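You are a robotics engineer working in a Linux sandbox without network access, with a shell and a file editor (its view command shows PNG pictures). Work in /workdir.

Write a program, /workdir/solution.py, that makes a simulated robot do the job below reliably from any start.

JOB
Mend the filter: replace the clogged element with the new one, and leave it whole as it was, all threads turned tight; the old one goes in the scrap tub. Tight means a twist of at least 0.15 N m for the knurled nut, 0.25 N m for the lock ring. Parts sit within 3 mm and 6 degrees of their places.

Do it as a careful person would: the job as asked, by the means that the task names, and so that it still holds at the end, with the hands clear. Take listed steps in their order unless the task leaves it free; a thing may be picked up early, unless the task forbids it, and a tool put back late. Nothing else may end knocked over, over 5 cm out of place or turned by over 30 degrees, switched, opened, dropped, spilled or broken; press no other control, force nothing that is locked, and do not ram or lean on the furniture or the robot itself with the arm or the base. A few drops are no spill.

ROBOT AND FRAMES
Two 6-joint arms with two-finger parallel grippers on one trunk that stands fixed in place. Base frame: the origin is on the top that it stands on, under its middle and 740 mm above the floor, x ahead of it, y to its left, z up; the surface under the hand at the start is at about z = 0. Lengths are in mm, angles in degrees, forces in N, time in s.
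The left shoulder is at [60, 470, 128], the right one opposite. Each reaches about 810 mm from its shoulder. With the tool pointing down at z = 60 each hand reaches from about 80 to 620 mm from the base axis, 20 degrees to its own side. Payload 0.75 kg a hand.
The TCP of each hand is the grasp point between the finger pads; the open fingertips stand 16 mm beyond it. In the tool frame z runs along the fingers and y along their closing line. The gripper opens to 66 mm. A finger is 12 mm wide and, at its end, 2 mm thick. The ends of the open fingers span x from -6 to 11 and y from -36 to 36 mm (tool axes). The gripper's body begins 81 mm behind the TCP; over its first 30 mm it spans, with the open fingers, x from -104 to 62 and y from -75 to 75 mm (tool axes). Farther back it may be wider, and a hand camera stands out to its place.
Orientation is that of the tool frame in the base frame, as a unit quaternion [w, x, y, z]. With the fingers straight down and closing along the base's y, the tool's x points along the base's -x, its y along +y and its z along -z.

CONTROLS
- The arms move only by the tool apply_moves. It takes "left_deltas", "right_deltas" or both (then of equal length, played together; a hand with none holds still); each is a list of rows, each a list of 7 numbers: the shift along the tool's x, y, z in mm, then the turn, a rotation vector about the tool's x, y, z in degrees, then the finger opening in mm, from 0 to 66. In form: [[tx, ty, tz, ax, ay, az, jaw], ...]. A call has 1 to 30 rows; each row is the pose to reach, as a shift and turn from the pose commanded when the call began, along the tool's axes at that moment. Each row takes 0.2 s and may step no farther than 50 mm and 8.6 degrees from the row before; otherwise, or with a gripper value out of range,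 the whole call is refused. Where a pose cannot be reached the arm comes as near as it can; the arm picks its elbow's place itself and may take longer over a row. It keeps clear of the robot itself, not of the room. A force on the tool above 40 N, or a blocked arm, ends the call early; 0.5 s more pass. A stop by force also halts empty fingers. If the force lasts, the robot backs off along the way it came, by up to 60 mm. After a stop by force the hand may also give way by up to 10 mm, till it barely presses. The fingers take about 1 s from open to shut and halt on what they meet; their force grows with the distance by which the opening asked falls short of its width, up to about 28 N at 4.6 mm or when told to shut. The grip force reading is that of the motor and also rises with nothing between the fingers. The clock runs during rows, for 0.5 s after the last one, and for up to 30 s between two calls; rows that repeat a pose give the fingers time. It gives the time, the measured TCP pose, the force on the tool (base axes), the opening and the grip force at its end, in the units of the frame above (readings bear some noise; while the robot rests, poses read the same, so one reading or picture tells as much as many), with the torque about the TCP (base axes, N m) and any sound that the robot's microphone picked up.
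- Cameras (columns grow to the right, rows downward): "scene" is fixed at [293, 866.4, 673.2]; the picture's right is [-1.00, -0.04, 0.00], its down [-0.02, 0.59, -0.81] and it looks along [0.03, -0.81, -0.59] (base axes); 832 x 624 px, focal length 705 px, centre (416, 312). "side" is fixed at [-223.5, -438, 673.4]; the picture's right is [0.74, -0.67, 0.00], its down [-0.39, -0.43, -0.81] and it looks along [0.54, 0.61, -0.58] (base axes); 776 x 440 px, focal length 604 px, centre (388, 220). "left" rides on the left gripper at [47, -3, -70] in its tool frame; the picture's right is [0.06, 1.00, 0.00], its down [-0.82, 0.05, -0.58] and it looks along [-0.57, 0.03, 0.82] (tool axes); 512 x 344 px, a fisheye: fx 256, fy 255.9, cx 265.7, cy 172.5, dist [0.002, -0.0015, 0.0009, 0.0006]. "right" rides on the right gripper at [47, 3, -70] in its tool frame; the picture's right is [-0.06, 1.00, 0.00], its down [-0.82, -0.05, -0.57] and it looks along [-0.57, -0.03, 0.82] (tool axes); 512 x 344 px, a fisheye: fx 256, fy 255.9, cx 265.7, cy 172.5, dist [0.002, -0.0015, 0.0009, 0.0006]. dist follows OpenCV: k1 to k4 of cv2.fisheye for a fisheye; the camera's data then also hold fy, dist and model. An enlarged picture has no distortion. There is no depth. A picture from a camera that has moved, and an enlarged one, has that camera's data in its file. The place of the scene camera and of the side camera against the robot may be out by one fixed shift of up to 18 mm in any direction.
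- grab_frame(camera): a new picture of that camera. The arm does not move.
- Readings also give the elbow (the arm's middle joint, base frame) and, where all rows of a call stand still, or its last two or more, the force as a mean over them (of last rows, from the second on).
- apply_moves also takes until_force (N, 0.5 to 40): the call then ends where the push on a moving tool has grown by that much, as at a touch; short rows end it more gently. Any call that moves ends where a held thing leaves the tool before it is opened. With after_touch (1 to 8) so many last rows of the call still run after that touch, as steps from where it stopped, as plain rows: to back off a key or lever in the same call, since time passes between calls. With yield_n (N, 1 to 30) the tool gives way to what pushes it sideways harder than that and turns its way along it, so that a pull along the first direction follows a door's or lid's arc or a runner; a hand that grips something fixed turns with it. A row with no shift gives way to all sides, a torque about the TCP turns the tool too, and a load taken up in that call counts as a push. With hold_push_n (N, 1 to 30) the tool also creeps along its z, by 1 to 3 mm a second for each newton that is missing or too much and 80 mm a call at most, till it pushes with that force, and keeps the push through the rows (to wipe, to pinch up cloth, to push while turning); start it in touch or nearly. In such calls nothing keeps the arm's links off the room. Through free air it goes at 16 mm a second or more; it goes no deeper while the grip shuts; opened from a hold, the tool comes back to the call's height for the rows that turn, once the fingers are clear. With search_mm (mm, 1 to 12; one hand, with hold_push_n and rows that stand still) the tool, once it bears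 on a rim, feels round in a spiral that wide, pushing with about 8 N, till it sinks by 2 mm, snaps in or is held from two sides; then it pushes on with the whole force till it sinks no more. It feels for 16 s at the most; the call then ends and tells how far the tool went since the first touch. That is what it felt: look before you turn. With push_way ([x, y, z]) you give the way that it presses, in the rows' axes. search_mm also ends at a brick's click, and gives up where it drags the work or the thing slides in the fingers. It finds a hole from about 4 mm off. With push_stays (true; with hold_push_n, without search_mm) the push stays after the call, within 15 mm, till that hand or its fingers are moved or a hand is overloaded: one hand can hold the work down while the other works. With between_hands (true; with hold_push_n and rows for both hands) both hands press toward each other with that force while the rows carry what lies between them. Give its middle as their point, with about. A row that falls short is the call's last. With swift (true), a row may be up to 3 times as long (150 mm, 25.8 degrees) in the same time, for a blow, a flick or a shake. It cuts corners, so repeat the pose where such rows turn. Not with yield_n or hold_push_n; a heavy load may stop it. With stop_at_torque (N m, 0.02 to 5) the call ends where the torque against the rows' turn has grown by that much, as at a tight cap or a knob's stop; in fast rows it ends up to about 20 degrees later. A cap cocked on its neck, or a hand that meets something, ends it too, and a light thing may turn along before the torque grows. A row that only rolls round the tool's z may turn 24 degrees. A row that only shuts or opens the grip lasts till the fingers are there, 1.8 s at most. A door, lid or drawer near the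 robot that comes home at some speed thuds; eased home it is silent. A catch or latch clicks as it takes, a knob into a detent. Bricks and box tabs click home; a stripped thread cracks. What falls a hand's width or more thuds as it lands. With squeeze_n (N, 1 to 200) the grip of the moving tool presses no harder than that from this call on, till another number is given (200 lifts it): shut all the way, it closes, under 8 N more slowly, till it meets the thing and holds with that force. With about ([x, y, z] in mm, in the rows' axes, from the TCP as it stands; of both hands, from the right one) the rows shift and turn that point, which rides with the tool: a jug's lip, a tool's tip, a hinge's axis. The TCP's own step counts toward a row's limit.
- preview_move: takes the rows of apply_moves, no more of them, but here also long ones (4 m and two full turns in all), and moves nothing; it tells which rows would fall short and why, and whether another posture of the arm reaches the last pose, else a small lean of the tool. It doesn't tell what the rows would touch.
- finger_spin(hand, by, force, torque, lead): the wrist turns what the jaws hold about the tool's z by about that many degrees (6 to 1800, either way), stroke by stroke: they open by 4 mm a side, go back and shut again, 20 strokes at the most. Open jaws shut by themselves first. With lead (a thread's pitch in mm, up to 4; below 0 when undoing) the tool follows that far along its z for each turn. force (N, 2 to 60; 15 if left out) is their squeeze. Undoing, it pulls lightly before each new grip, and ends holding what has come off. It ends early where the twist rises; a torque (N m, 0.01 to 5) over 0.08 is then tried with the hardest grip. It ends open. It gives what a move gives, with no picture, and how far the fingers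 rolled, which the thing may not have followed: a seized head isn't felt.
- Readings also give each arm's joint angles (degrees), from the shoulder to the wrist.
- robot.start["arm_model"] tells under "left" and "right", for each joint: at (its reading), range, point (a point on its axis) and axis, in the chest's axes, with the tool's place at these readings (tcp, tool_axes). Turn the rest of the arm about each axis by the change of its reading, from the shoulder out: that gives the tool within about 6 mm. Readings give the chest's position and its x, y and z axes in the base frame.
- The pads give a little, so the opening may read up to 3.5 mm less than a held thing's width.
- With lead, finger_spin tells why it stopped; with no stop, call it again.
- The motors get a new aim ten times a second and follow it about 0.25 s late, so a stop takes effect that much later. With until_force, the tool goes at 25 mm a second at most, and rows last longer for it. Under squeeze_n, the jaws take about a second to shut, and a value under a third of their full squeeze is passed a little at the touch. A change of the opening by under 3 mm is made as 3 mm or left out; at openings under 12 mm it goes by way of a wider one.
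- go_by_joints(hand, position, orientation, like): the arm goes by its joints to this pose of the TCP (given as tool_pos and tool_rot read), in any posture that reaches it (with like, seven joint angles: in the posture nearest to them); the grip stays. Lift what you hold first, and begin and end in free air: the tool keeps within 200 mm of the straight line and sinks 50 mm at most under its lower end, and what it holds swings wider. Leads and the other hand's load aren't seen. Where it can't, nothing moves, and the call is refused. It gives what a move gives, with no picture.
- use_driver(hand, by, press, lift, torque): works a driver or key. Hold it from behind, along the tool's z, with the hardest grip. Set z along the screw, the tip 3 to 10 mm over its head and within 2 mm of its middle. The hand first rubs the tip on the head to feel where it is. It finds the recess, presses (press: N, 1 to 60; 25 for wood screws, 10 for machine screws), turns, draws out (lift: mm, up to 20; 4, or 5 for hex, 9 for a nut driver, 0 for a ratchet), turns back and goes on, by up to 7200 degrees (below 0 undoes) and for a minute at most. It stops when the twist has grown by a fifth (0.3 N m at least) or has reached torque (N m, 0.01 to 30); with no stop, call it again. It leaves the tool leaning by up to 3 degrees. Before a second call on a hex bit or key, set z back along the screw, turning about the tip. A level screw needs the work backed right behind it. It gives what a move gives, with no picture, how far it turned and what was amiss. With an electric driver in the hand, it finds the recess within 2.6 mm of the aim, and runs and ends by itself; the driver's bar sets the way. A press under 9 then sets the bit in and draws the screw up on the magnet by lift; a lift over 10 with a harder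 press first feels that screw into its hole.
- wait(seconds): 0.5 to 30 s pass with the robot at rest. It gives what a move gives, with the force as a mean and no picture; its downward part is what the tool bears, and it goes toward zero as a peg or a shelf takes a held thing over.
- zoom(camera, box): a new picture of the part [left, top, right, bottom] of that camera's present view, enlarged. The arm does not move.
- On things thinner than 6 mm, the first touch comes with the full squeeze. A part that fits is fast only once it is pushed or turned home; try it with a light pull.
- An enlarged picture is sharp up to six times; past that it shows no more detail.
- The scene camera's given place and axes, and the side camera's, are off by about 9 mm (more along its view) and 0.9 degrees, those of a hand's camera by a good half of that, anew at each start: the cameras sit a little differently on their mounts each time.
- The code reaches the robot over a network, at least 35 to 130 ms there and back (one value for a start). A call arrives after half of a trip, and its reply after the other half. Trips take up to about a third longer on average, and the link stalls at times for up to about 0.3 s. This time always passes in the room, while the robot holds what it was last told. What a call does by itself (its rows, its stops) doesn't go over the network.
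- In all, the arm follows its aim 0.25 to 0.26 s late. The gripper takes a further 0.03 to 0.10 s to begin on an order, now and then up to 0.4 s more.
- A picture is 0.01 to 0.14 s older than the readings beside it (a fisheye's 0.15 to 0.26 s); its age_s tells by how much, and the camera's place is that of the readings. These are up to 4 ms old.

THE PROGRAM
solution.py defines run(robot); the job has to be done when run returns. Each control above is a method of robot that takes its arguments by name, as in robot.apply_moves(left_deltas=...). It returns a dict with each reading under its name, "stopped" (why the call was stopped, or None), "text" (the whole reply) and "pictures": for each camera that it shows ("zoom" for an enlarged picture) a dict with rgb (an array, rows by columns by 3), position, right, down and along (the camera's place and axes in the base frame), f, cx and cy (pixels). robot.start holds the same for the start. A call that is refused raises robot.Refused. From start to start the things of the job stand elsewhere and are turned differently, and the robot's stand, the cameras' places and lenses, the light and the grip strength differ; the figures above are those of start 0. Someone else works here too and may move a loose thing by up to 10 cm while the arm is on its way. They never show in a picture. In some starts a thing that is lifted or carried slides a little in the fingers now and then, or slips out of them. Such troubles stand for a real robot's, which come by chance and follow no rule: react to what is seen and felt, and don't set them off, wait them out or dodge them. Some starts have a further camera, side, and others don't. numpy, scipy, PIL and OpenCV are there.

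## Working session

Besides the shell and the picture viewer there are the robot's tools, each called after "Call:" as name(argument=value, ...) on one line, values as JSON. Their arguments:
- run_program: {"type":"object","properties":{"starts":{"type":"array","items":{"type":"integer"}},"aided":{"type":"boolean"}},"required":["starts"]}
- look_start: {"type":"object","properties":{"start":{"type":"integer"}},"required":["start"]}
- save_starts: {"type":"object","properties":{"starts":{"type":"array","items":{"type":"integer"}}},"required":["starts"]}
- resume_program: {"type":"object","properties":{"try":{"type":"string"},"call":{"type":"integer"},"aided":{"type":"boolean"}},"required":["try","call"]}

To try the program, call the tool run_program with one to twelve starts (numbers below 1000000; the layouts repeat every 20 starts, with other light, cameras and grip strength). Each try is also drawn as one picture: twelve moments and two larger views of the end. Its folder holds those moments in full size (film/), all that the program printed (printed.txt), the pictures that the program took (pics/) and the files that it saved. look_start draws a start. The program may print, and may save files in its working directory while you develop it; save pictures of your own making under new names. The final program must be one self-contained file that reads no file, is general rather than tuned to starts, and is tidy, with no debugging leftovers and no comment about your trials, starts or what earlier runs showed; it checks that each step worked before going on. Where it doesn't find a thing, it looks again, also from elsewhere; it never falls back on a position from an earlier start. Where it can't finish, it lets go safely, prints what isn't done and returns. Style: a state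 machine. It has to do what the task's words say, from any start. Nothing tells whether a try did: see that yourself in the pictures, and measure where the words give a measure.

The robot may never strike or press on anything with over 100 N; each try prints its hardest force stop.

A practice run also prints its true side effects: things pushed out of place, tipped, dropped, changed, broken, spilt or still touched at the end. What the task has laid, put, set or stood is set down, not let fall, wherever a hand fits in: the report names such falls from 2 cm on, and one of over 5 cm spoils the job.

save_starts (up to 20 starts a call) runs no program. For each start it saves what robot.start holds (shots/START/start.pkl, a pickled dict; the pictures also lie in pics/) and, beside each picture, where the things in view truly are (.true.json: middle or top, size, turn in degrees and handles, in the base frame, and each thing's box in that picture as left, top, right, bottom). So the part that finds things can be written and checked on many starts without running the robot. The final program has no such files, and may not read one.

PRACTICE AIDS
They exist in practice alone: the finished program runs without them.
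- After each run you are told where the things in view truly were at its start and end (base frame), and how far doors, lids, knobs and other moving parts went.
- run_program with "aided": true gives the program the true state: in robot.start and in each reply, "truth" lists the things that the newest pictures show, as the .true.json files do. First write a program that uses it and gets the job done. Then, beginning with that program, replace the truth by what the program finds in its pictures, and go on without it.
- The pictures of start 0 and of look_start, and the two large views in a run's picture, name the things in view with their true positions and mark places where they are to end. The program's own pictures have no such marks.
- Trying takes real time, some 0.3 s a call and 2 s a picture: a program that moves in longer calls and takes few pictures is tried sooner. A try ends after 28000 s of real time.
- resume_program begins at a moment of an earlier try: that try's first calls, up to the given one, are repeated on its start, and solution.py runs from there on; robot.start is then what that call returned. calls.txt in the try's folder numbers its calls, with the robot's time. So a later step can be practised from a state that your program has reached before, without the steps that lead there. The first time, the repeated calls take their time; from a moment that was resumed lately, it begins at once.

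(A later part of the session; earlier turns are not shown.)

View /tmp/m0.png

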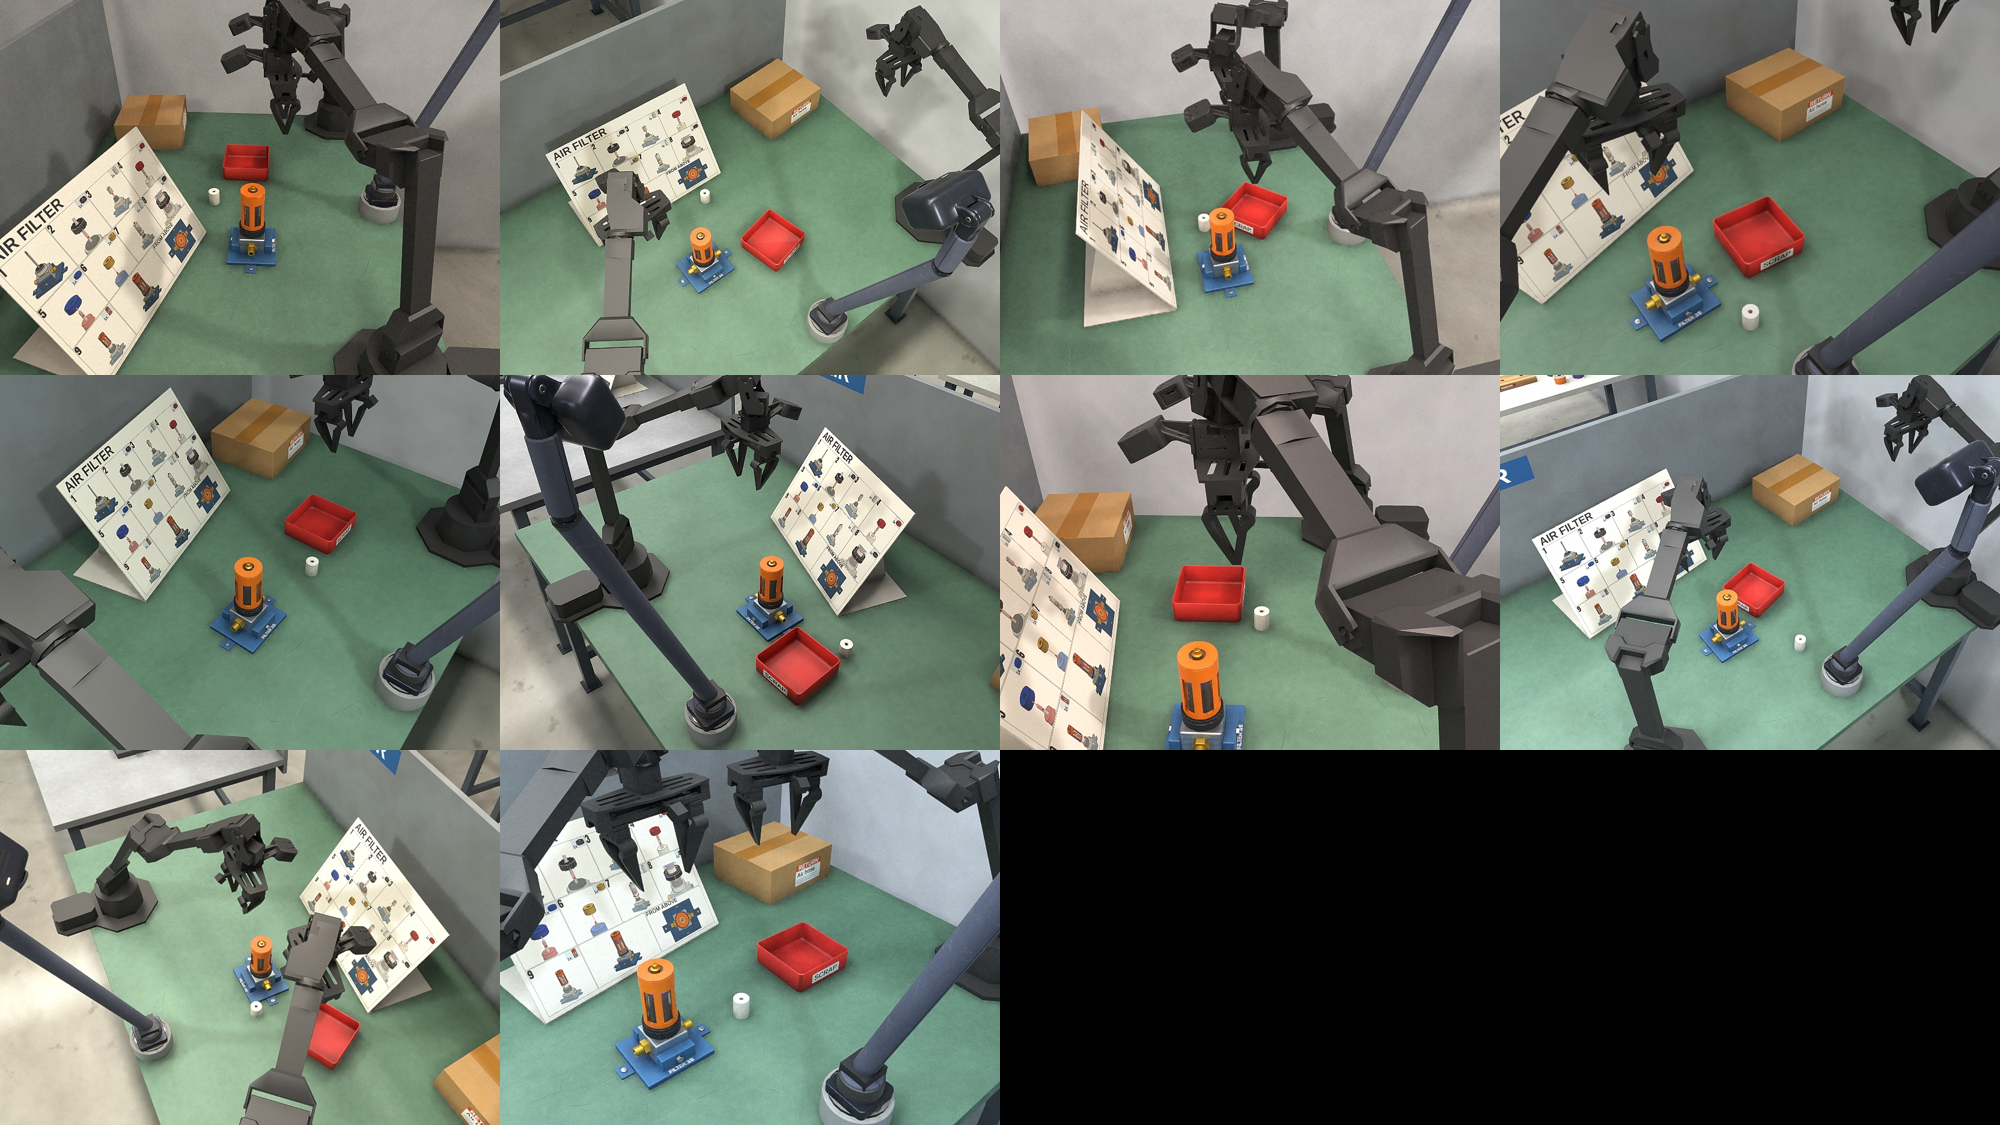

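View /tmp/m1.png

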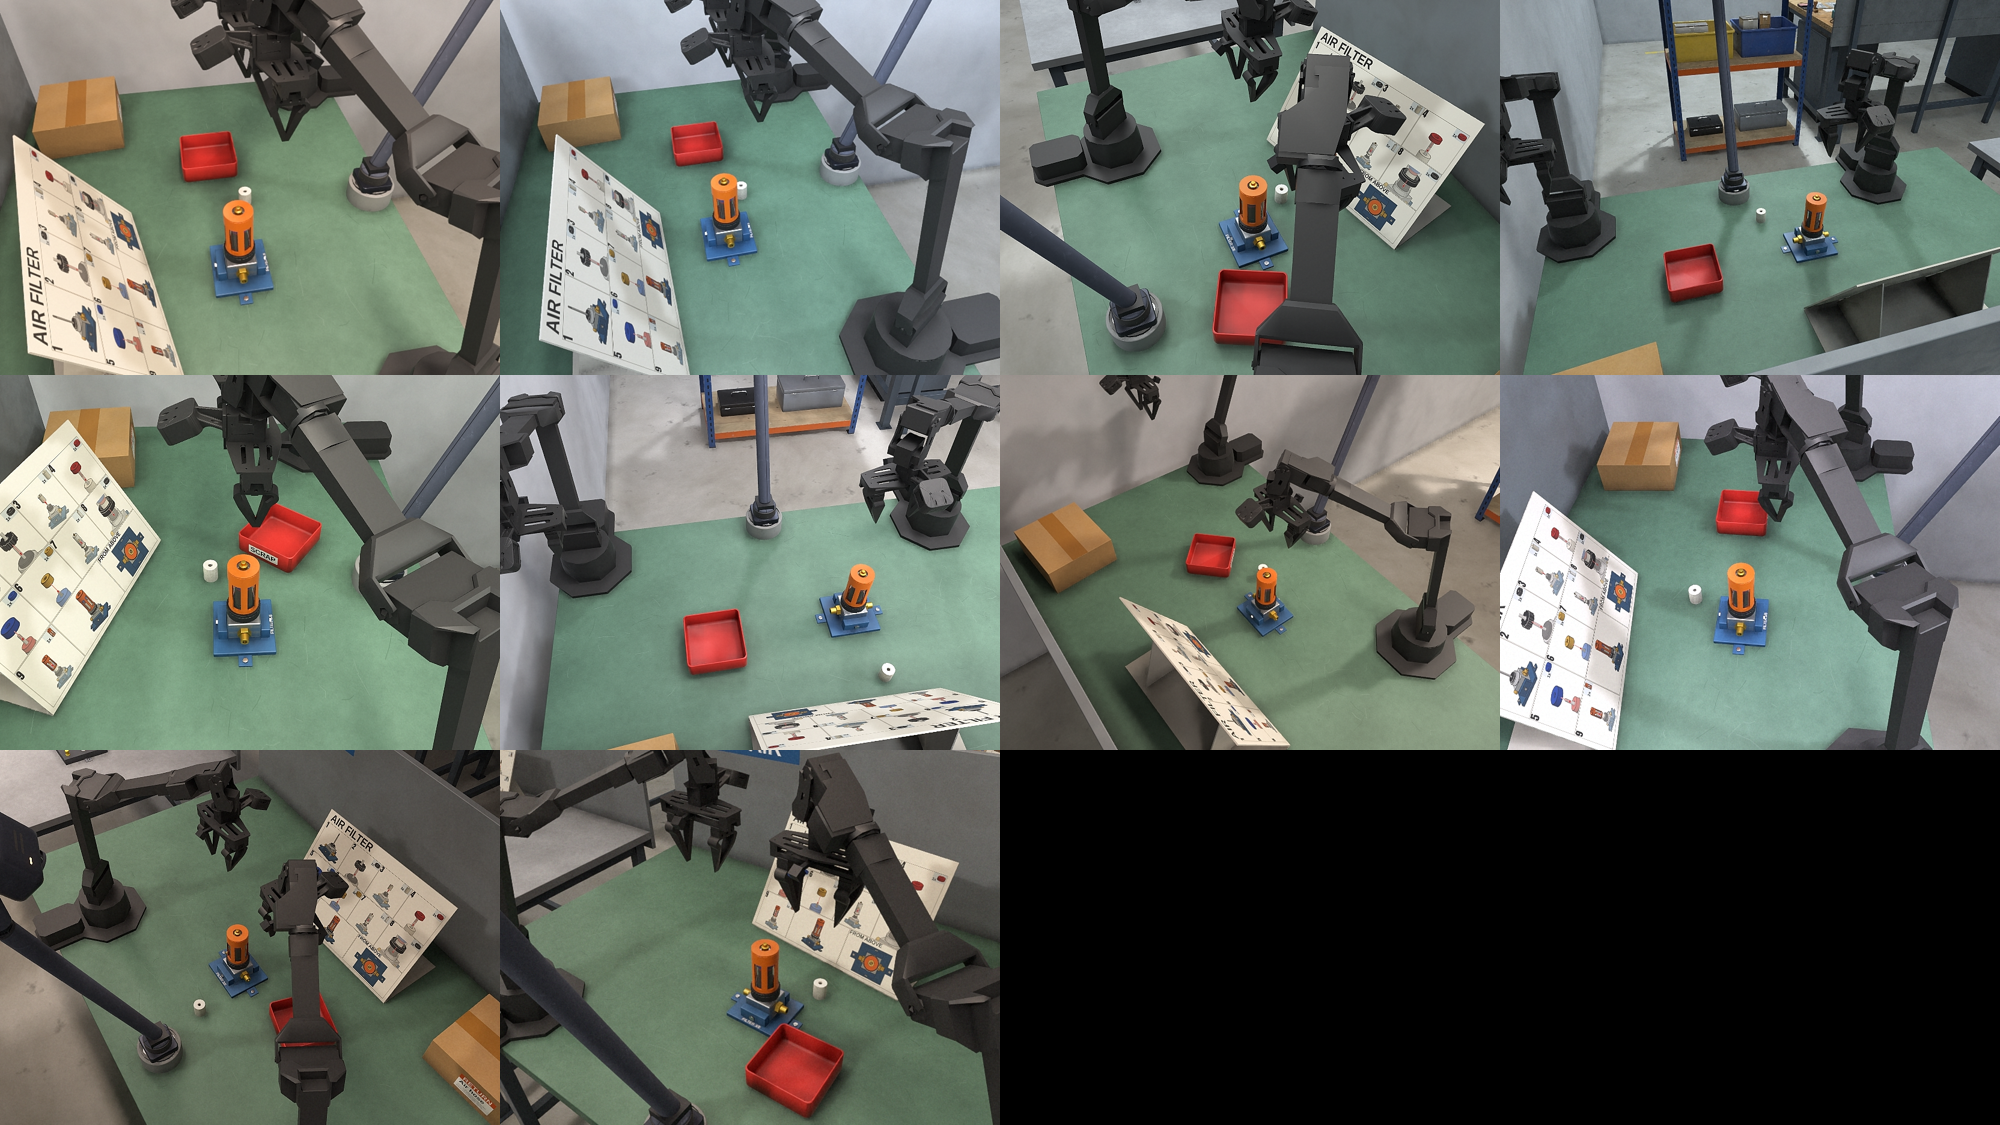

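```bash
cd /workdir; cat > solution.py <<'EOF'
from PIL import Image
def run(robot):
    def z(name, cam, box):
        r = robot.zoom(camera=cam, box=box)
        p = r['pictures']['zoom']
        print(name, {k:(v if k!='rgb' else v.shape) for k,v in p.items()}, r['text'][:200])
        Image.fromarray(p['rgb']).save(name+'.png')
    z('leaf_all','scene',[80,15,400,385])
    z('leaf_a','scene',[90,110,240,260])
    z('leaf_b','scene',[190,20,340,170])
    z('leaf_c','scene',[150,220,300,370])
    z('leaf_d','scene',[240,110,390,260])
    z('leaf_e','scene',[160,110,310,260])
    z('filt','scene',[340,295,490,470])
    z('filt2','scene',[380,295,450,420])
    print([a for a in dir(robot) if not a.startswith('_')])
EOF
```

```text
(no output)
```

Call:
run_program(starts=[4], aided=true)

```text
start 4: the program ran to its end; ended at 3 s after 8 calls; force stops 0; side effects: none; picture: runs/002_start4/film.png
truly, at the start (base frame, mm): swirl vane middle [320.0, 50.0, 76.0], turned -90.0 degrees; new element middle [292.0, -149.0, 18.0], turned -142.0 degrees; end seal middle [320.0, 50.0, 122.0], turned -90.0 degrees; baffle disc middle [320.0, 50.0, 133.0], turned -90.0 degrees; clear filter bowl middle [320.0, 50.0, 120.0], turned -90.0 degrees; lock ring middle [320.0, 50.0, 64.0], turned -90.0 degrees; bowl guard middle [320.0, 50.0, 121.0], turned -90.0 degrees; clogged element middle [320.0, 50.0, 100.0], turned -90.0 degrees; scrap tub top [350.0, -280.0, 4.0], turned -90.0 degrees; scrap tub middle [350.0, -280.0, 23.0], turned -90.0 degrees
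truly, at the end (base frame, mm): swirl vane middle [320.0, 50.0, 76.0], turned -90.0 degrees; new element middle [292.0, -149.0, 18.0], turned -142.0 degrees; end seal middle [320.0, 50.0, 122.0], turned -90.0 degrees; baffle disc middle [320.0, 50.0, 133.0], turned -90.0 degrees; clear filter bowl middle [320.0, 50.0, 120.0], turned -90.0 degrees; knurled nut middle [320.0, 50.0, 145.0], turned -90.0 degrees; lock ring middle [320.0, 50.0, 64.0], turned -90.0 degrees; bowl guard middle [320.0, 50.0, 121.0], turned -90.0 degrees; clogged element middle [320.0, 50.0, 100.0], turned -90.0 degrees; scrap tub top [350.0, -280.0, 4.0], turned -90.0 degrees; scrap tub middle [350.0, -280.0, 23.0], turned -90.0 degrees
leaf_all {'position': array([-67.6, 557.8, 858.6]), 'right': array([-0.801 , -0.5986,  0.    ]), 'down': array([-0.4326,  0.579 , -0.6911]), 'along': array([ 0.4137, -0.5536, -0.7228]), 'f': 1429.5, 'cx': 701.6, 'cy': 500.9, 'age_s': 0.07, 'rgb': (624, 832, 3)} 1.69 times; it has an f, cx and cy of its own
leaf_a {'position': array([-67.6, 557.8, 858.6]), 'right': array([-0.801 , -0.5986,  0.    ]), 'down': array([-0.4326,  0.579 , -0.6911]), 'along': array([ 0.4137, -0.5536, -0.7228]), 'f': 3526.1, 'cx': 1460.2, 'cy': 840.3, 'age_s': 0.056, 'rgb': (624, 832, 3)} 4.16 times; it has an f, cx and cy of its own
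leaf_b {'position': array([-67.6, 557.8, 858.6]), 'right': array([-0.801 , -0.5986,  0.    ]), 'down': array([-0.4326,  0.579 , -0.6911]), 'along': array([ 0.4137, -0.5536, -0.7228]), 'f': 3526.1, 'cx': 1044.2, 'cy': 1214.7, 'age_s': 0.118, 'rgb': (624, 832, 3)} 4.16 times; it has an f, cx and cy of its own
leaf_c {'position': array([-67.6, 557.8, 858.6]), 'right': array([-0.801 , -0.5986,  0.    ]), 'down': array([-0.4326,  0.579 , -0.6911]), 'along': array([ 0.4137, -0.5536, -0.7228]), 'f': 3526.1, 'cx': 1210.6, 'cy': 382.7, 'age_s': 0.104, 'rgb': (624, 832, 3)} 4.16 times; it has an f, cx and cy of its own
leaf_d {'position': array([-67.6, 557.8, 858.6]), 'right': array([-0.801 , -0.5986,  0.    ]), 'down': array([-0.4326,  0.579 , -0.6911]), 'along': array([ 0.4137, -0.5536, -0.7228]), 'f': 3526.1, 'cx': 836.2, 'cy': 840.3, 'age_s': 0.066, 'rgb': (624, 832, 3)} 4.16 times; it has an f, cx and cy of its own
leaf_e {'position': array([-67.6, 557.8, 858.6]), 'right': array([-0.801 , -0.5986,  0.    ]), 'down': array([-0.4326,  0.579 , -0.6911]), 'along': array([ 0.4137, -0.5536, -0.7228]), 'f': 3526.1, 'cx': 1169.0, 'cy': 840.3, 'age_s': 0.109, 'rgb': (624, 832, 3)} 4.16 times; it has an f, cx and cy of its own
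filt {'position': array([-67.6, 557.8, 858.6]), 'right': array([-0.801 , -0.5986,  0.    ]), 'down': array([-0.4326,  0.579 , -0.6911]), 'along': array([ 0.4137, -0.5536, -0.7228]), 'f': 3022.3, 'cx': 419.6, 'cy': 60.6, 'age_s': 0.105, 'rgb': (624, 832, 3)} 3.57 times; it has an f, cx and cy of its own
filt2 {'position': array([-67.6, 557.8, 858.6]), 'right': array([-0.801 , -0.5986,  0.    ]), 'down': array([-0.4326,  0.579 , -0.6911]), 'along': array([ 0.4137, -0.5536, -0.7228]), 'f': 4231.3, 'cx': 421.0, 'cy': 84.9, 'age_s': 0.073, 'rgb': (624, 832, 3)} 4.99 times; it has an f, cx and cy of its own
['Refused', 'start']
```

```bash
cd /workdir; ls -R runs/002_start4; cat runs/002_start4/calls.txt
```

```text
runs/002_start4:
calls.txt
film
film.png
filt.png
filt2.png
leaf_a.png
leaf_all.png
leaf_b.png
leaf_c.png
leaf_d.png
leaf_e.png
pics
printed.txt
solution.py

runs/002_start4/film:
00_0s.png
01_0s.png
02_0s.png
03_0s.png
04_0s.png
05_0s.png
06_3s.png
07_3s.png
08_3s.png
09_3s.png
10_3s.png
11_3s.png

runs/002_start4/pics:
000_left.json
000_left.png
000_right.json
000_right.png
000_scene.json
000_scene.png
000_side.json
000_side.png
001_zoom.json
001_zoom.png
002_zoom.json
002_zoom.png
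003_zoom.json
003_zoom.png
004_zoom.json
004_zoom.png
005_zoom.json
005_zoom.png
006_zoom.json
006_zoom.png
007_zoom.json
007_zoom.png
008_zoom.json
008_zoom.png
1 0.1 s zoom
2 0.4 s zoom
3 0.7 s zoom
4 1.1 s zoom
5 1.5 s zoom
6 1.8 s zoom
7 2.1 s zoom
8 2.5 s zoom
```

View /workdir/runs/002_start4/leaf_a.png

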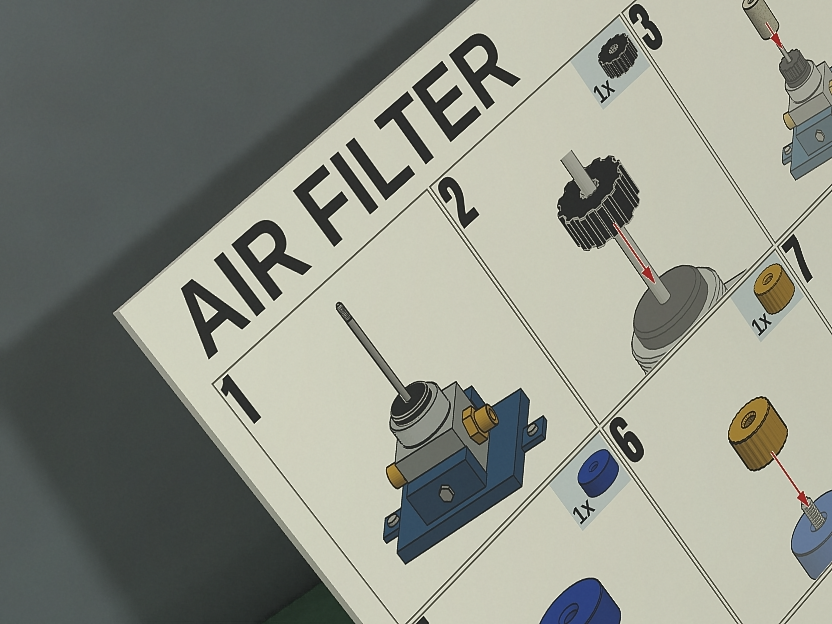

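View /workdir/runs/002_start4/leaf_b.png

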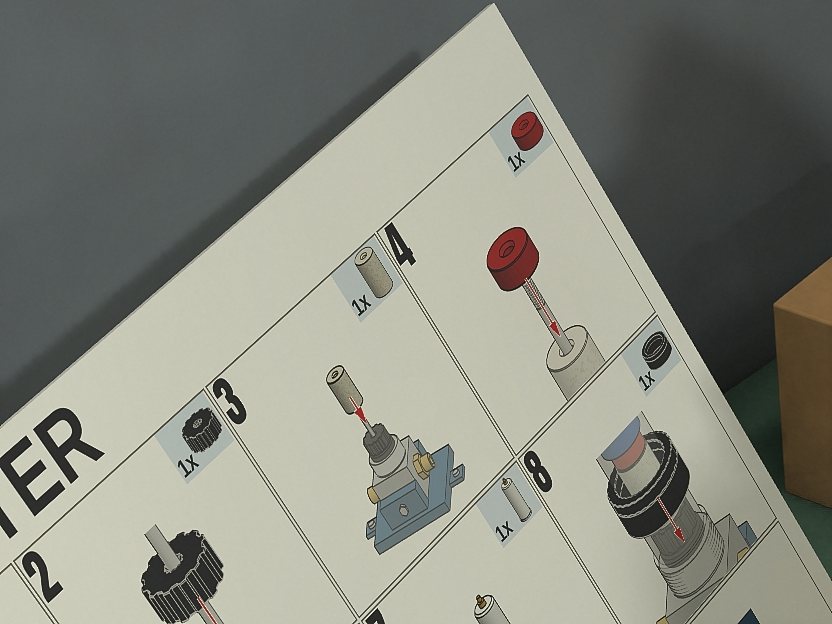

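View /workdir/runs/002_start4/leaf_c.png

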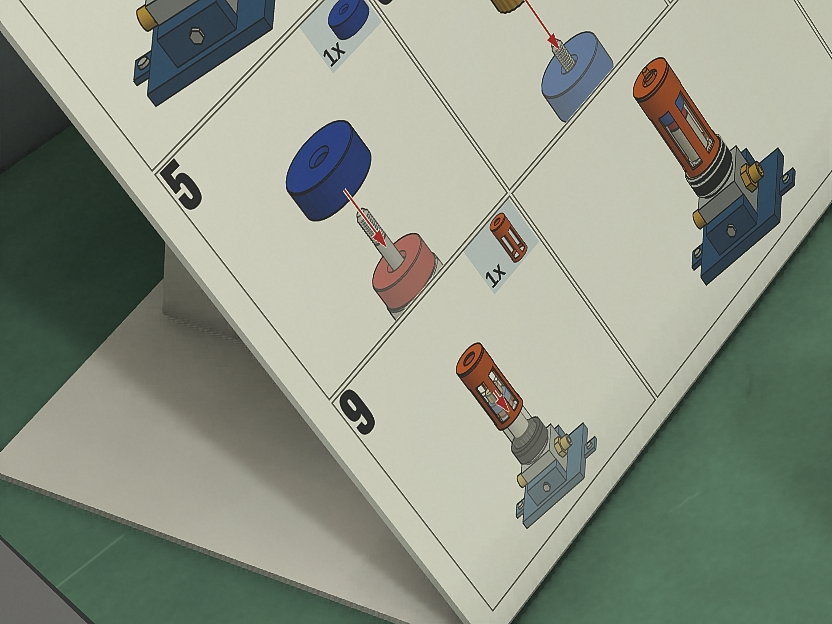

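View /workdir/runs/002_start4/leaf_d.png

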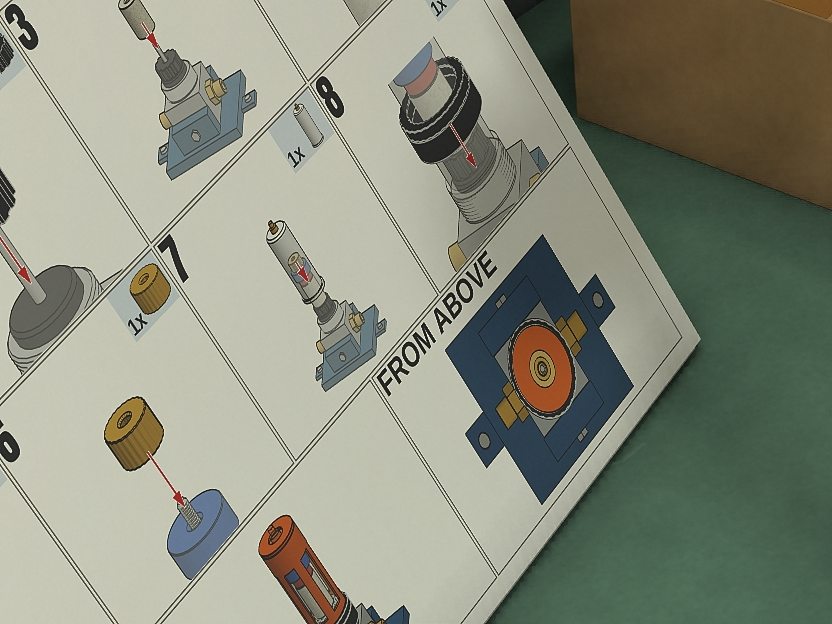

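View /workdir/runs/002_start4/filt2.png

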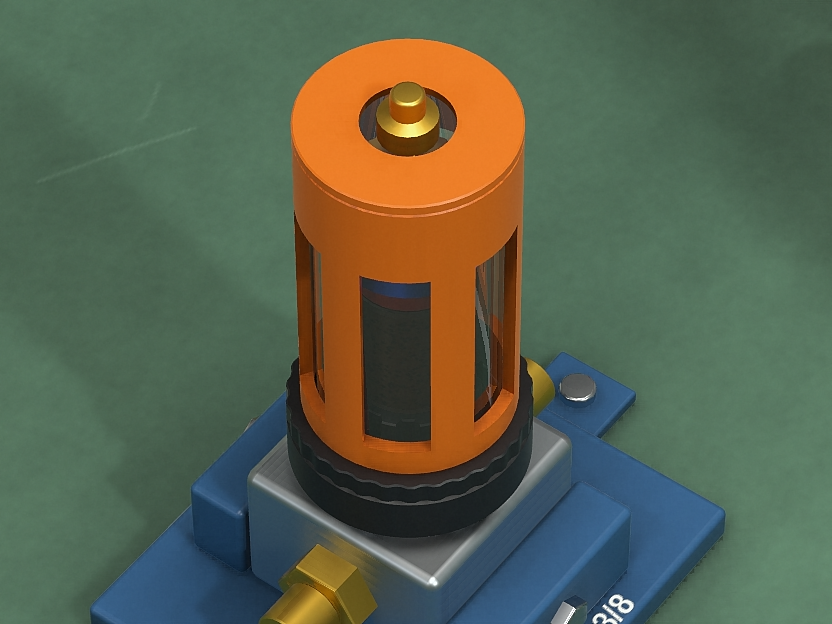

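```bash
mkdir -p /workdir/dev; cd /workdir; cat > solution.py <<'EOF'
import numpy as np, time, os, sys
from PIL import Image
def run(robot):
    print(os.getcwd(), sys.path[:3], os.path.exists('/workdir/dev'))
    t=time.time()
    r=robot.apply_moves(left_deltas=[[0,0,10*i,0,0,0,66] for i in range(1,4)])
    print(time.time()-t, r['text'], list(r['pictures']), [k for k in r]); t=time.time()
    print(r.get('truth'))
    r=robot.wait(seconds=1)
    print(time.time()-t, r['text'], list(r['pictures'])); t=time.time()
    r=robot.preview_move(left_deltas=[[0,0,300,0,0,0,66],[-500,0,300,0,0,0,66]])
    print(time.time()-t, r); t=time.time()
    r=robot.grab_frame(camera='left')
    print(time.time()-t, r['text'], list(r['pictures']), [k for k in r]); t=time.time()
    print(r.get('truth'))
    r=robot.zoom(camera='left', box=[200,100,330,200])
    print(time.time()-t, r['text'], {k:(v if k!='rgb' else v.shape) for k,v in r['pictures']['zoom'].items()}, [k for k in r]); t=time.time()
    r=robot.zoom(camera='left', box=[0,0,512,344])
    print(time.time()-t, r['text'], {k:(v if k!='rgb' else v.shape) for k,v in r['pictures']['zoom'].items()}, [k for k in r]); t=time.time()
    r=robot.zoom(camera='left', box=[128,0,384,172])
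    print(time.time()-t, r['text'], {k:(v if k!='rgb' else v.shape) for k,v in r['pictures']['zoom'].items()}, [k for k in r]); t=time.time()
    r=robot.go_by_joints(hand='left', position=[300,200,300], orientation=[0,0,1,0])
    print(time.time()-t, r['text'], list(r['pictures'])); t=time.time()
    r=robot.apply_moves(left_deltas=[[0,0,0,0,0,0,0]]*6)
    print(time.time()-t, r['text'], list(r['pictures'])); t=time.time()
    r=robot.zoom(camera='left', box=[128,86,384,258])
    r=robot.finger_spin(hand='left', by=400)
    print(time.time()-t, r['text'], list(r['pictures']),[k for k in r]); t=time.time()
EOF
```

```text
(no output)
```

Call:
run_program(starts=[0], aided=true)

```text
start 0: the program ran to its end; ended at 9 s after 11 calls; force stops 0; side effects: none; picture: runs/003_start0/film.png
truly, at the start (base frame, mm): swirl vane middle [320.0, 150.0, 76.0], turned -90.0 degrees; new element middle [428.0, -16.0, 18.0], turned 24.0 degrees; end seal middle [320.0, 150.0, 122.0], turned -90.0 degrees; baffle disc middle [320.0, 150.0, 133.0], turned -90.0 degrees; clear filter bowl middle [320.0, 150.0, 120.0], turned -90.0 degrees; knurled nut middle [320.0, 150.0, 145.0], turned -90.0 degrees; lock ring middle [320.0, 150.0, 64.0], turned -90.0 degrees; bowl guard middle [320.0, 150.0, 121.0], turned -90.0 degrees; clogged element middle [320.0, 150.0, 100.0], turned -90.0 degrees; scrap tub top [350.0, -180.0, 4.0], turned -90.0 degrees; scrap tub middle [350.0, -180.0, 23.0], turned -90.0 degrees; leaflet middle [584.0, 282.0, 133.0], turned -106.0 degrees
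truly, at the end (base frame, mm): swirl vane middle [320.0, 150.0, 76.0], turned -90.0 degrees; new element middle [428.0, -16.0, 18.0], turned 24.0 degrees; end seal middle [320.0, 150.0, 122.0], turned -90.0 degrees; baffle disc middle [320.0, 150.0, 133.0], turned -90.0 degrees; clear filter bowl middle [320.0, 150.0, 120.0], turned -90.0 degrees; knurled nut middle [320.0, 150.0, 145.0], turned -90.0 degrees; lock ring middle [320.0, 150.0, 64.0], turned -90.0 degrees; bowl guard middle [320.0, 150.0, 121.0], turned -90.0 degrees; clogged element middle [320.0, 150.0, 100.0], turned -90.0 degrees; scrap tub top [350.0, -180.0, 4.0], turned -90.0 degrees; scrap tub middle [350.0, -180.0, 23.0], turned -90.0 degrees; leaflet middle [584.0, 282.0, 133.0], turned -106.0 degrees
-0.006, -0.004, 1.0, -0.009]
right_ft_force: [-1.5, -2.6, -2.3]
right_moment: [0.0, -0.06, -0.01]
right_finger_gap: 66.0
right_finger_force: 0.0
right_joint angles: [60.4, 22.4, 0.0, 39.5, 0.1, 119.4, 60.0]
right_elbow: [143.9, -323.2, 382.9]
chest position: [-0.1, 0.0, 128.1]
chest axes: [[1.0, 0.0, 0.0], [0.0, 1.0, 0.0], [0.0, 0.0, 1.0]] []
0.6842436790466309 time: 7.0
left_tool_pos: [301.4, 197.8, 290.6]
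left_tool_rot: [-0.009, 0.0, 1.0, 0.011]
left_ft_force: [3.7, -4.4, 2.8]
left_mean force: [3.11, -3.96, 2.66]
left_moment: [0.01, 0.07, 0.04]
left_finger_gap: 0.0
left_finger_force: 18.8
left_joint angles: [48.5, 3.3, 0.0, 73.9, 0.0, 104.4, 48.4]
left_elbow: [111.1, 412.1, 424.1]
right_tool_pos: [271.9, -96.1, 324.3]
right_tool_rot: [-0.006, -0.004, 1.0, -0.009]
right_ft_force: [-2.2, -2.6, -1.4]
right_mean force: [-1.33, -1.96, -1.51]
right_moment: [-0.01, -0.03, -0.03]
right_finger_gap: 66.0
right_finger_force: 0.0
right_joint angles: [60.4, 22.4, 0.0, 39.4, 0.2, 119.4, 60.0]
right_elbow: [143.9, -323.2, 382.9]
left joints allow a turn about the tool's z of: [220.0, -120.0]
chest position: [-0.1, 0.0, 128.1]
chest axes: [[1.0, 0.0, 0.0], [0.0, 1.0, 0.0], [0.0, 0.0, 1.0]] []
1.8606138229370117 time: 9.3
left_tool_pos: [301.4, 197.9, 290.6]
left_tool_rot: [-0.009, 0.0, 1.0, 0.011]
left_ft_force: [2.8, -4.1, 2.2]
left_mean force: [2.67, -3.33, 2.27]
left_moment: [0.03, 0.02, 0.0]
left_finger_gap: 0.0
left_finger_force: 19.4
left_joint angles: [48.5, 3.3, 0.0, 74.0, 0.0, 104.4, 48.4]
left_elbow: [110.9, 412.8, 424.1]
right_tool_pos: [272.0, -96.1, 324.3]
right_tool_rot: [-0.006, -0.004, 1.0, -0.009]
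right_ft_force: [-1.3, -1.7, -1.4]
right_mean force: [-1.11, -1.73, -1.17]
right_moment: [0.02, -0.04, -0.05]
right_finger_gap: 66.0
right_finger_force: 0.1
right_joint angles: [60.4, 22.5, 0.0, 39.4, 0.2, 119.4, 60.0]
right_elbow: [143.9, -323.2, 382.9]
chest position: [-0.1, 0.0, 128.1]
chest axes: [[1.0, 0.0, 0.0], [0.0, 1.0, 0.0], [0.0, 0.0, 1.0]]
fingers rolled: 0.0
strokes: 0
stopped: the jaws are shut, and hold nothing [] ['stopped', 'text', 'time', 'left_tool_pos', 'left_tool_rot', 'left_ft_force', 'left_mean force', 'left_moment', 'left_finger_gap', 'left_finger_force', 'left_joint angles', 'left_elbow', 'right_tool_pos', 'right_tool_rot', 'right_ft_force', 'right_mean force', 'right_moment', 'right_finger_gap', 'right_finger_force', 'right_joint angles', 'right_elbow', 'chest position', 'chest axes', 'fingers rolled', 'strokes', 'truth', 'pictures']
```

```bash
cd /workdir; grep -v -E '^(right_|chest)' runs/003_start0/printed.txt | cut -c1-1200 | head -90; ls runs/003_start0/pics; cat runs/003_start0/calls.txt
```

```text
0.5803070068359375 time: 1.2
left_tool_pos: [262.2, 123.7, 290.7]
left_tool_rot: [-0.008, 0.002, 1.0, 0.013]
left_ft_force: [4.1, -6.9, 3.7]
left_moment: [0.05, 0.02, 0.03]
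left_finger_gap: 66.0
left_finger_force: 0.1
left_joint angles: [59.7, 11.5, 0.0, 63.0, 0.0, 107.3, 59.5]
left_elbow: [120.2, 368.1, 410.2]
left joints allow a turn about the tool's z of: [230.0, -110.0]
[{'name': 'swirl vane', 'centre': [320.0, 150.0, 76.0], 'size': [35.0, 35.0, 12.0], 'yaw': -90.0, 'tilt': 0, 'foot_top_z': [70.0, 82.0]}, {'name': 'new element', 'centre': [428.0, -16.0, 18.0], 'size': [28.0, 28.0, 36.0], 'yaw': 24.0, 'tilt': 0, 'foot_top_z': [0.0, 36.0]}, {'name': 'end seal', 'centre': [320.0, 150.0, 122.0], 'size': [27.0, 27.0, 9.0], 'yaw': -90.0, 'tilt': 0, 'foot_top_z': [118.0, 127.0]}, {'name': 'baffle disc', 'centre': [320.0, 150.0, 133.0], 'size': [35.0, 35.0, 12.0], 'yaw': -90.0, 'tilt': 0, 'foot_top_z': [127.0, 139.0]}, {'name': 'clear filter bowl', 'centre': [320.0, 150.0, 120.0], 'size': [50.0, 50.0, 112.0], 'yaw': -90.0, 'tilt': 0, 'foot_top_z': [64.0, 176.0]}, {'name': 'knurled nut', 'centre': [320.0, 150.0, 145.0], 'size': [25.0, 25.0, 13.0], 'yaw': -90.0, 'tilt': 0, 'foot_top_z': [139.0, 152.0]}, {'name': 'lock ring', 'centre': [320.0, 150.0, 64.0], 'size': [59.0, 59.0, 19.0], 'yaw': -90.0, 'tilt': 0, 'foot_top_z': [55.0, 74.0]}, {'name': 'bowl guard', 'centre': [320.0, 150.0, 121.0], 'size': [52.0, 52.0, 92.0], 'yaw': -90.0, 'tilt': 0, 'foot_top_z': [75.0, 167.0]}, {'name': 'clogged element', 'centre': [320.0, 150.0, 100.0], 'size': [28.0, 28.0, 36.
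0.6046807765960693 time: 2.8
left_tool_pos: [262.1, 123.8, 290.5]
left_tool_rot: [-0.008, 0.002, 1.0, 0.013]
left_ft_force: [3.2, -6.3, 3.0]
left_mean force: [3.57, -6.34, 3.86]
left_moment: [0.05, 0.01, 0.01]
left_finger_gap: 66.0
left_finger_force: 0.1
left_joint angles: [59.7, 11.4, 0.0, 63.1, 0.0, 107.2, 59.5]
left_elbow: [119.0, 368.2, 409.8]
0.2024855613708496 {'stopped': None, 'text': 'left hand would fall short: row 2 (row 2: joint 2 at its end (1 is at the shoulder); short by 206.0 mm and 0.0 degrees; no clear posture reaches the last pose from here)', 'left hand would fall short': 'row 2 (row 2: joint 2 at its end (1 is at the shoulder); short by 206.0 mm and 0.0 degrees; no clear posture reaches the last pose from here)', 'truth': [{'name': 'swirl vane', 'centre': [320.0, 150.0, 76.0], 'size': [35.0, 35.0, 12.0], 'yaw': -90.0, 'tilt': 0, 'foot_top_z': [70.0, 82.0]}, {'name': 'new element', 'centre': [428.0, -16.0, 18.0], 'size': [28.0, 28.0, 36.0], 'yaw': 24.0, 'tilt': 0, 'foot_top_z': [0.0, 36.0]}, {'name': 'end seal', 'centre': [320.0, 150.0, 122.0], 'size': [27.0, 27.0, 9.0], 'yaw': -90.0, 'tilt': 0, 'foot_top_z': [118.0, 127.0]}, {'name': 'baffle disc', 'centre': [320.0, 150.0, 133.0], 'size': [35.0, 35.0, 12.0], 'yaw': -90.0, 'tilt': 0, 'foot_top_z': [127.0, 139.0]}, {'name': 'clear filter bowl', 'centre': [320.0, 150.0, 120.0], 'size': [50.0, 50.0, 112.0], 'yaw': -90.0, 'tilt': 0, 'foot_top_z': [64.0, 176.0]}, {'name': 'knurled nut', 'centre': [320.0, 150.0, 145.0], 'size': [25.0, 25.0, 13.0], 'yaw': -90.0, 
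1.4086110591888428 taken ['left'] ['stopped', 'text', 'taken', 'truth', 'pictures']
[{'name': 'swirl vane', 'centre': [320.0, 150.0, 76.0], 'size': [35.0, 35.0, 12.0], 'yaw': -90.0, 'tilt': 0, 'foot_top_z': [70.0, 82.0]}, {'name': 'new element', 'centre': [428.0, -16.0, 18.0], 'size': [28.0, 28.0, 36.0], 'yaw': 24.0, 'tilt': 0, 'foot_top_z': [0.0, 36.0]}, {'name': 'end seal', 'centre': [320.0, 150.0, 122.0], 'size': [27.0, 27.0, 9.0], 'yaw': -90.0, 'tilt': 0, 'foot_top_z': [118.0, 127.0]}, {'name': 'baffle disc', 'centre': [320.0, 150.0, 133.0], 'size': [35.0, 35.0, 12.0], 'yaw': -90.0, 'tilt': 0, 'foot_top_z': [127.0, 139.0]}, {'name': 'clear filter bowl', 'centre': [320.0, 150.0, 120.0], 'size': [50.0, 50.0, 112.0], 'yaw': -90.0, 'tilt': 0, 'foot_top_z': [64.0, 176.0]}, {'name': 'knurled nut', 'centre': [320.0, 150.0, 145.0], 'size': [25.0, 25.0, 13.0], 'yaw': -90.0, 'tilt': 0, 'foot_top_z': [139.0, 152.0]}, {'name': 'lock ring', 'centre': [320.0, 150.0, 64.0], 'size': [59.0, 59.0, 19.0], 'yaw': -90.0, 'tilt': 0, 'foot_top_z': [55.0, 74.0]}, {'name': 'bowl guard', 'centre': [320.0, 150.0, 121.0], 'size': [52.0, 52.0, 92.0], 'yaw': -90.0, 'tilt': 0, 'foot_top_z': [75.0, 167.0]}, {'name': 'clogged element', 'centre': [320.0, 150.0, 100.0], 'size': [28.0, 28.0, 36.
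0.8658385276794434 3.75 times; it has an f, cx and cy of its own {'position': array([216. , 119.2, 361.3]), 'right': array([-0.0541,  0.9982,  0.0274]), 'down': array([0.826 , 0.0294, 0.5628]), 'along': array([ 0.561 ,  0.0531, -0.8261]), 'f': 959.5, 'cx': 258.5, 'cy': 345.8, 'age_s': 0.228, 'rgb': (512, 512, 3)} ['stopped', 'text', '3.75 times; it has an f, cx and cy of its own', 'truth', 'pictures']
0.8083570003509521 0.47 times; it has an f, cx and cy of its own {'position': array([216. , 119.2, 361.3]), 'right': array([-0.0541,  0.9982,  0.0274]), 'down': array([0.826 , 0.0294, 0.5628]), 'along': array([ 0.561 ,  0.0531, -0.8261]), 'f': 119.4, 'cx': 255.8, 'cy': 255.8, 'age_s': 0.239, 'rgb': (512, 512, 3)} ['stopped', 'text', '0.47 times; it has an f, cx and cy of its own', 'truth', 'pictures']
0.7493681907653809 1.51 times; it has an f, cx and cy of its own {'position': array([216. , 119.3, 361.3]), 'right': array([-0.0541,  0.9982,  0.0274]), 'down': array([0.826 , 0.0294, 0.5628]), 'along': array([ 0.561 ,  0.0531, -0.8261]), 'f': 385.6, 'cx': 279.9, 'cy': 431.7, 'age_s': 0.236, 'rgb': (512, 512, 3)} ['stopped', 'text', '1.51 times; it has an f, cx and cy of its own', 'truth', 'pictures']
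0.368471622467041 time: 4.4
left_tool_pos: [302.4, 196.5, 291.4]
left_tool_rot: [-0.009, 0.0, 1.0, 0.011]
left_ft_force: [4.7, -5.5, 3.5]
left_moment: [0.06, 0.0, 0.11]
left_finger_gap: 66.0
left_finger_force: 0.0
left_joint angles: [48.5, 3.7, 0.0, 73.3, 0.0, 104.6, 48.5]
left_elbow: [112.0, 411.1, 424.1]
0.6842436790466309 time: 7.0
left_tool_pos: [301.4, 197.8, 290.6]
left_tool_rot: [-0.009, 0.0, 1.0, 0.011]
left_ft_force: [3.7, -4.4, 2.8]
left_mean force: [3.11, -3.96, 2.66]
left_moment: [0.01, 0.07, 0.04]
left_finger_gap: 0.0
left_finger_force: 18.8
left_joint angles: [48.5, 3.3, 0.0, 73.9, 0.0, 104.4, 48.4]
left_elbow: [111.1, 412.1, 424.1]
left joints allow a turn about the tool's z of: [220.0, -120.0]
1.8606138229370117 time: 9.3
left_tool_pos: [301.4, 197.9, 290.6]
left_tool_rot: [-0.009, 0.0, 1.0, 0.011]
left_ft_force: [2.8, -4.1, 2.2]
left_mean force: [2.67, -3.33, 2.27]
left_moment: [0.03, 0.02, 0.0]
left_finger_gap: 0.0
left_finger_force: 19.4
left_joint angles: [48.5, 3.3, 0.0, 74.0, 0.0, 104.4, 48.4]
left_elbow: [110.9, 412.8, 424.1]
fingers rolled: 0.0
strokes: 0
stopped: the jaws are shut, and hold nothing [] ['stopped', 'text', 'time', 'left_tool_pos', 'left_tool_rot', 'left_ft_force', 'left_mean force', 'left_moment', 'left_finger_gap', 'left_finger_force', 'left_joint angles', 'left_elbow', 'right_tool_pos', 'right_tool_rot', 'right_ft_force', 'right_mean force', 'right_moment', 'right_finger_gap', 'right_finger_force', 'right_joint angles', 'right_elbow', 'chest position', 'chest axes', 'fingers rolled', 'strokes', 'truth', 'pictures']
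000_left.json
000_left.png
000_right.json
000_right.png
000_scene.json
000_scene.png
000_side.json
000_side.png
004_left.json
004_left.png
005_zoom.json
005_zoom.png
006_zoom.json
006_zoom.png
007_zoom.json
007_zoom.png
011_zoom.json
011_zoom.png
1 1.2 s apply_moves
2 2.8 s wait
3 2.9 s preview_move
4 3.0 s grab_frame
5 3.1 s zoom
6 3.2 s zoom
7 3.4 s zoom
8 4.4 s go_by_joints
9 7.0 s apply_moves
10 7.1 s zoom
11 9.3 s finger_spin
```

```bash
cd /workdir; cat > dev/mos.py <<'EOF'
import sys
from PIL import Image, ImageDraw
def mos(files, out, cols=3, w=600):
    ims=[Image.open(f).convert('RGB') for f in files]
    ims=[i.resize((w,int(i.height*w/i.width)),Image.LANCZOS) for i in ims]
    h=max(i.height for i in ims); rows=(len(ims)+cols-1)//cols
    W=Image.new('RGB',(w*min(cols,len(ims)),h*rows))
    for k,(i,f) in enumerate(zip(ims,files)):
        ImageDraw.Draw(i).text((4,4),f.split('/')[-1],fill=(255,255,0))
        W.paste(i,((k%cols)*w,(k//cols)*h))
    W.save(out)
if __name__=='__main__':
    mos(sys.argv[3:], '/tmp/m.png', int(sys.argv[1]), int(sys.argv[2]))
EOF
python3 dev/mos.py 3 512 runs/003_start0/pics/00[4-7]*.png runs/003_start0/pics/011*.png
```

```text
(no output)
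```

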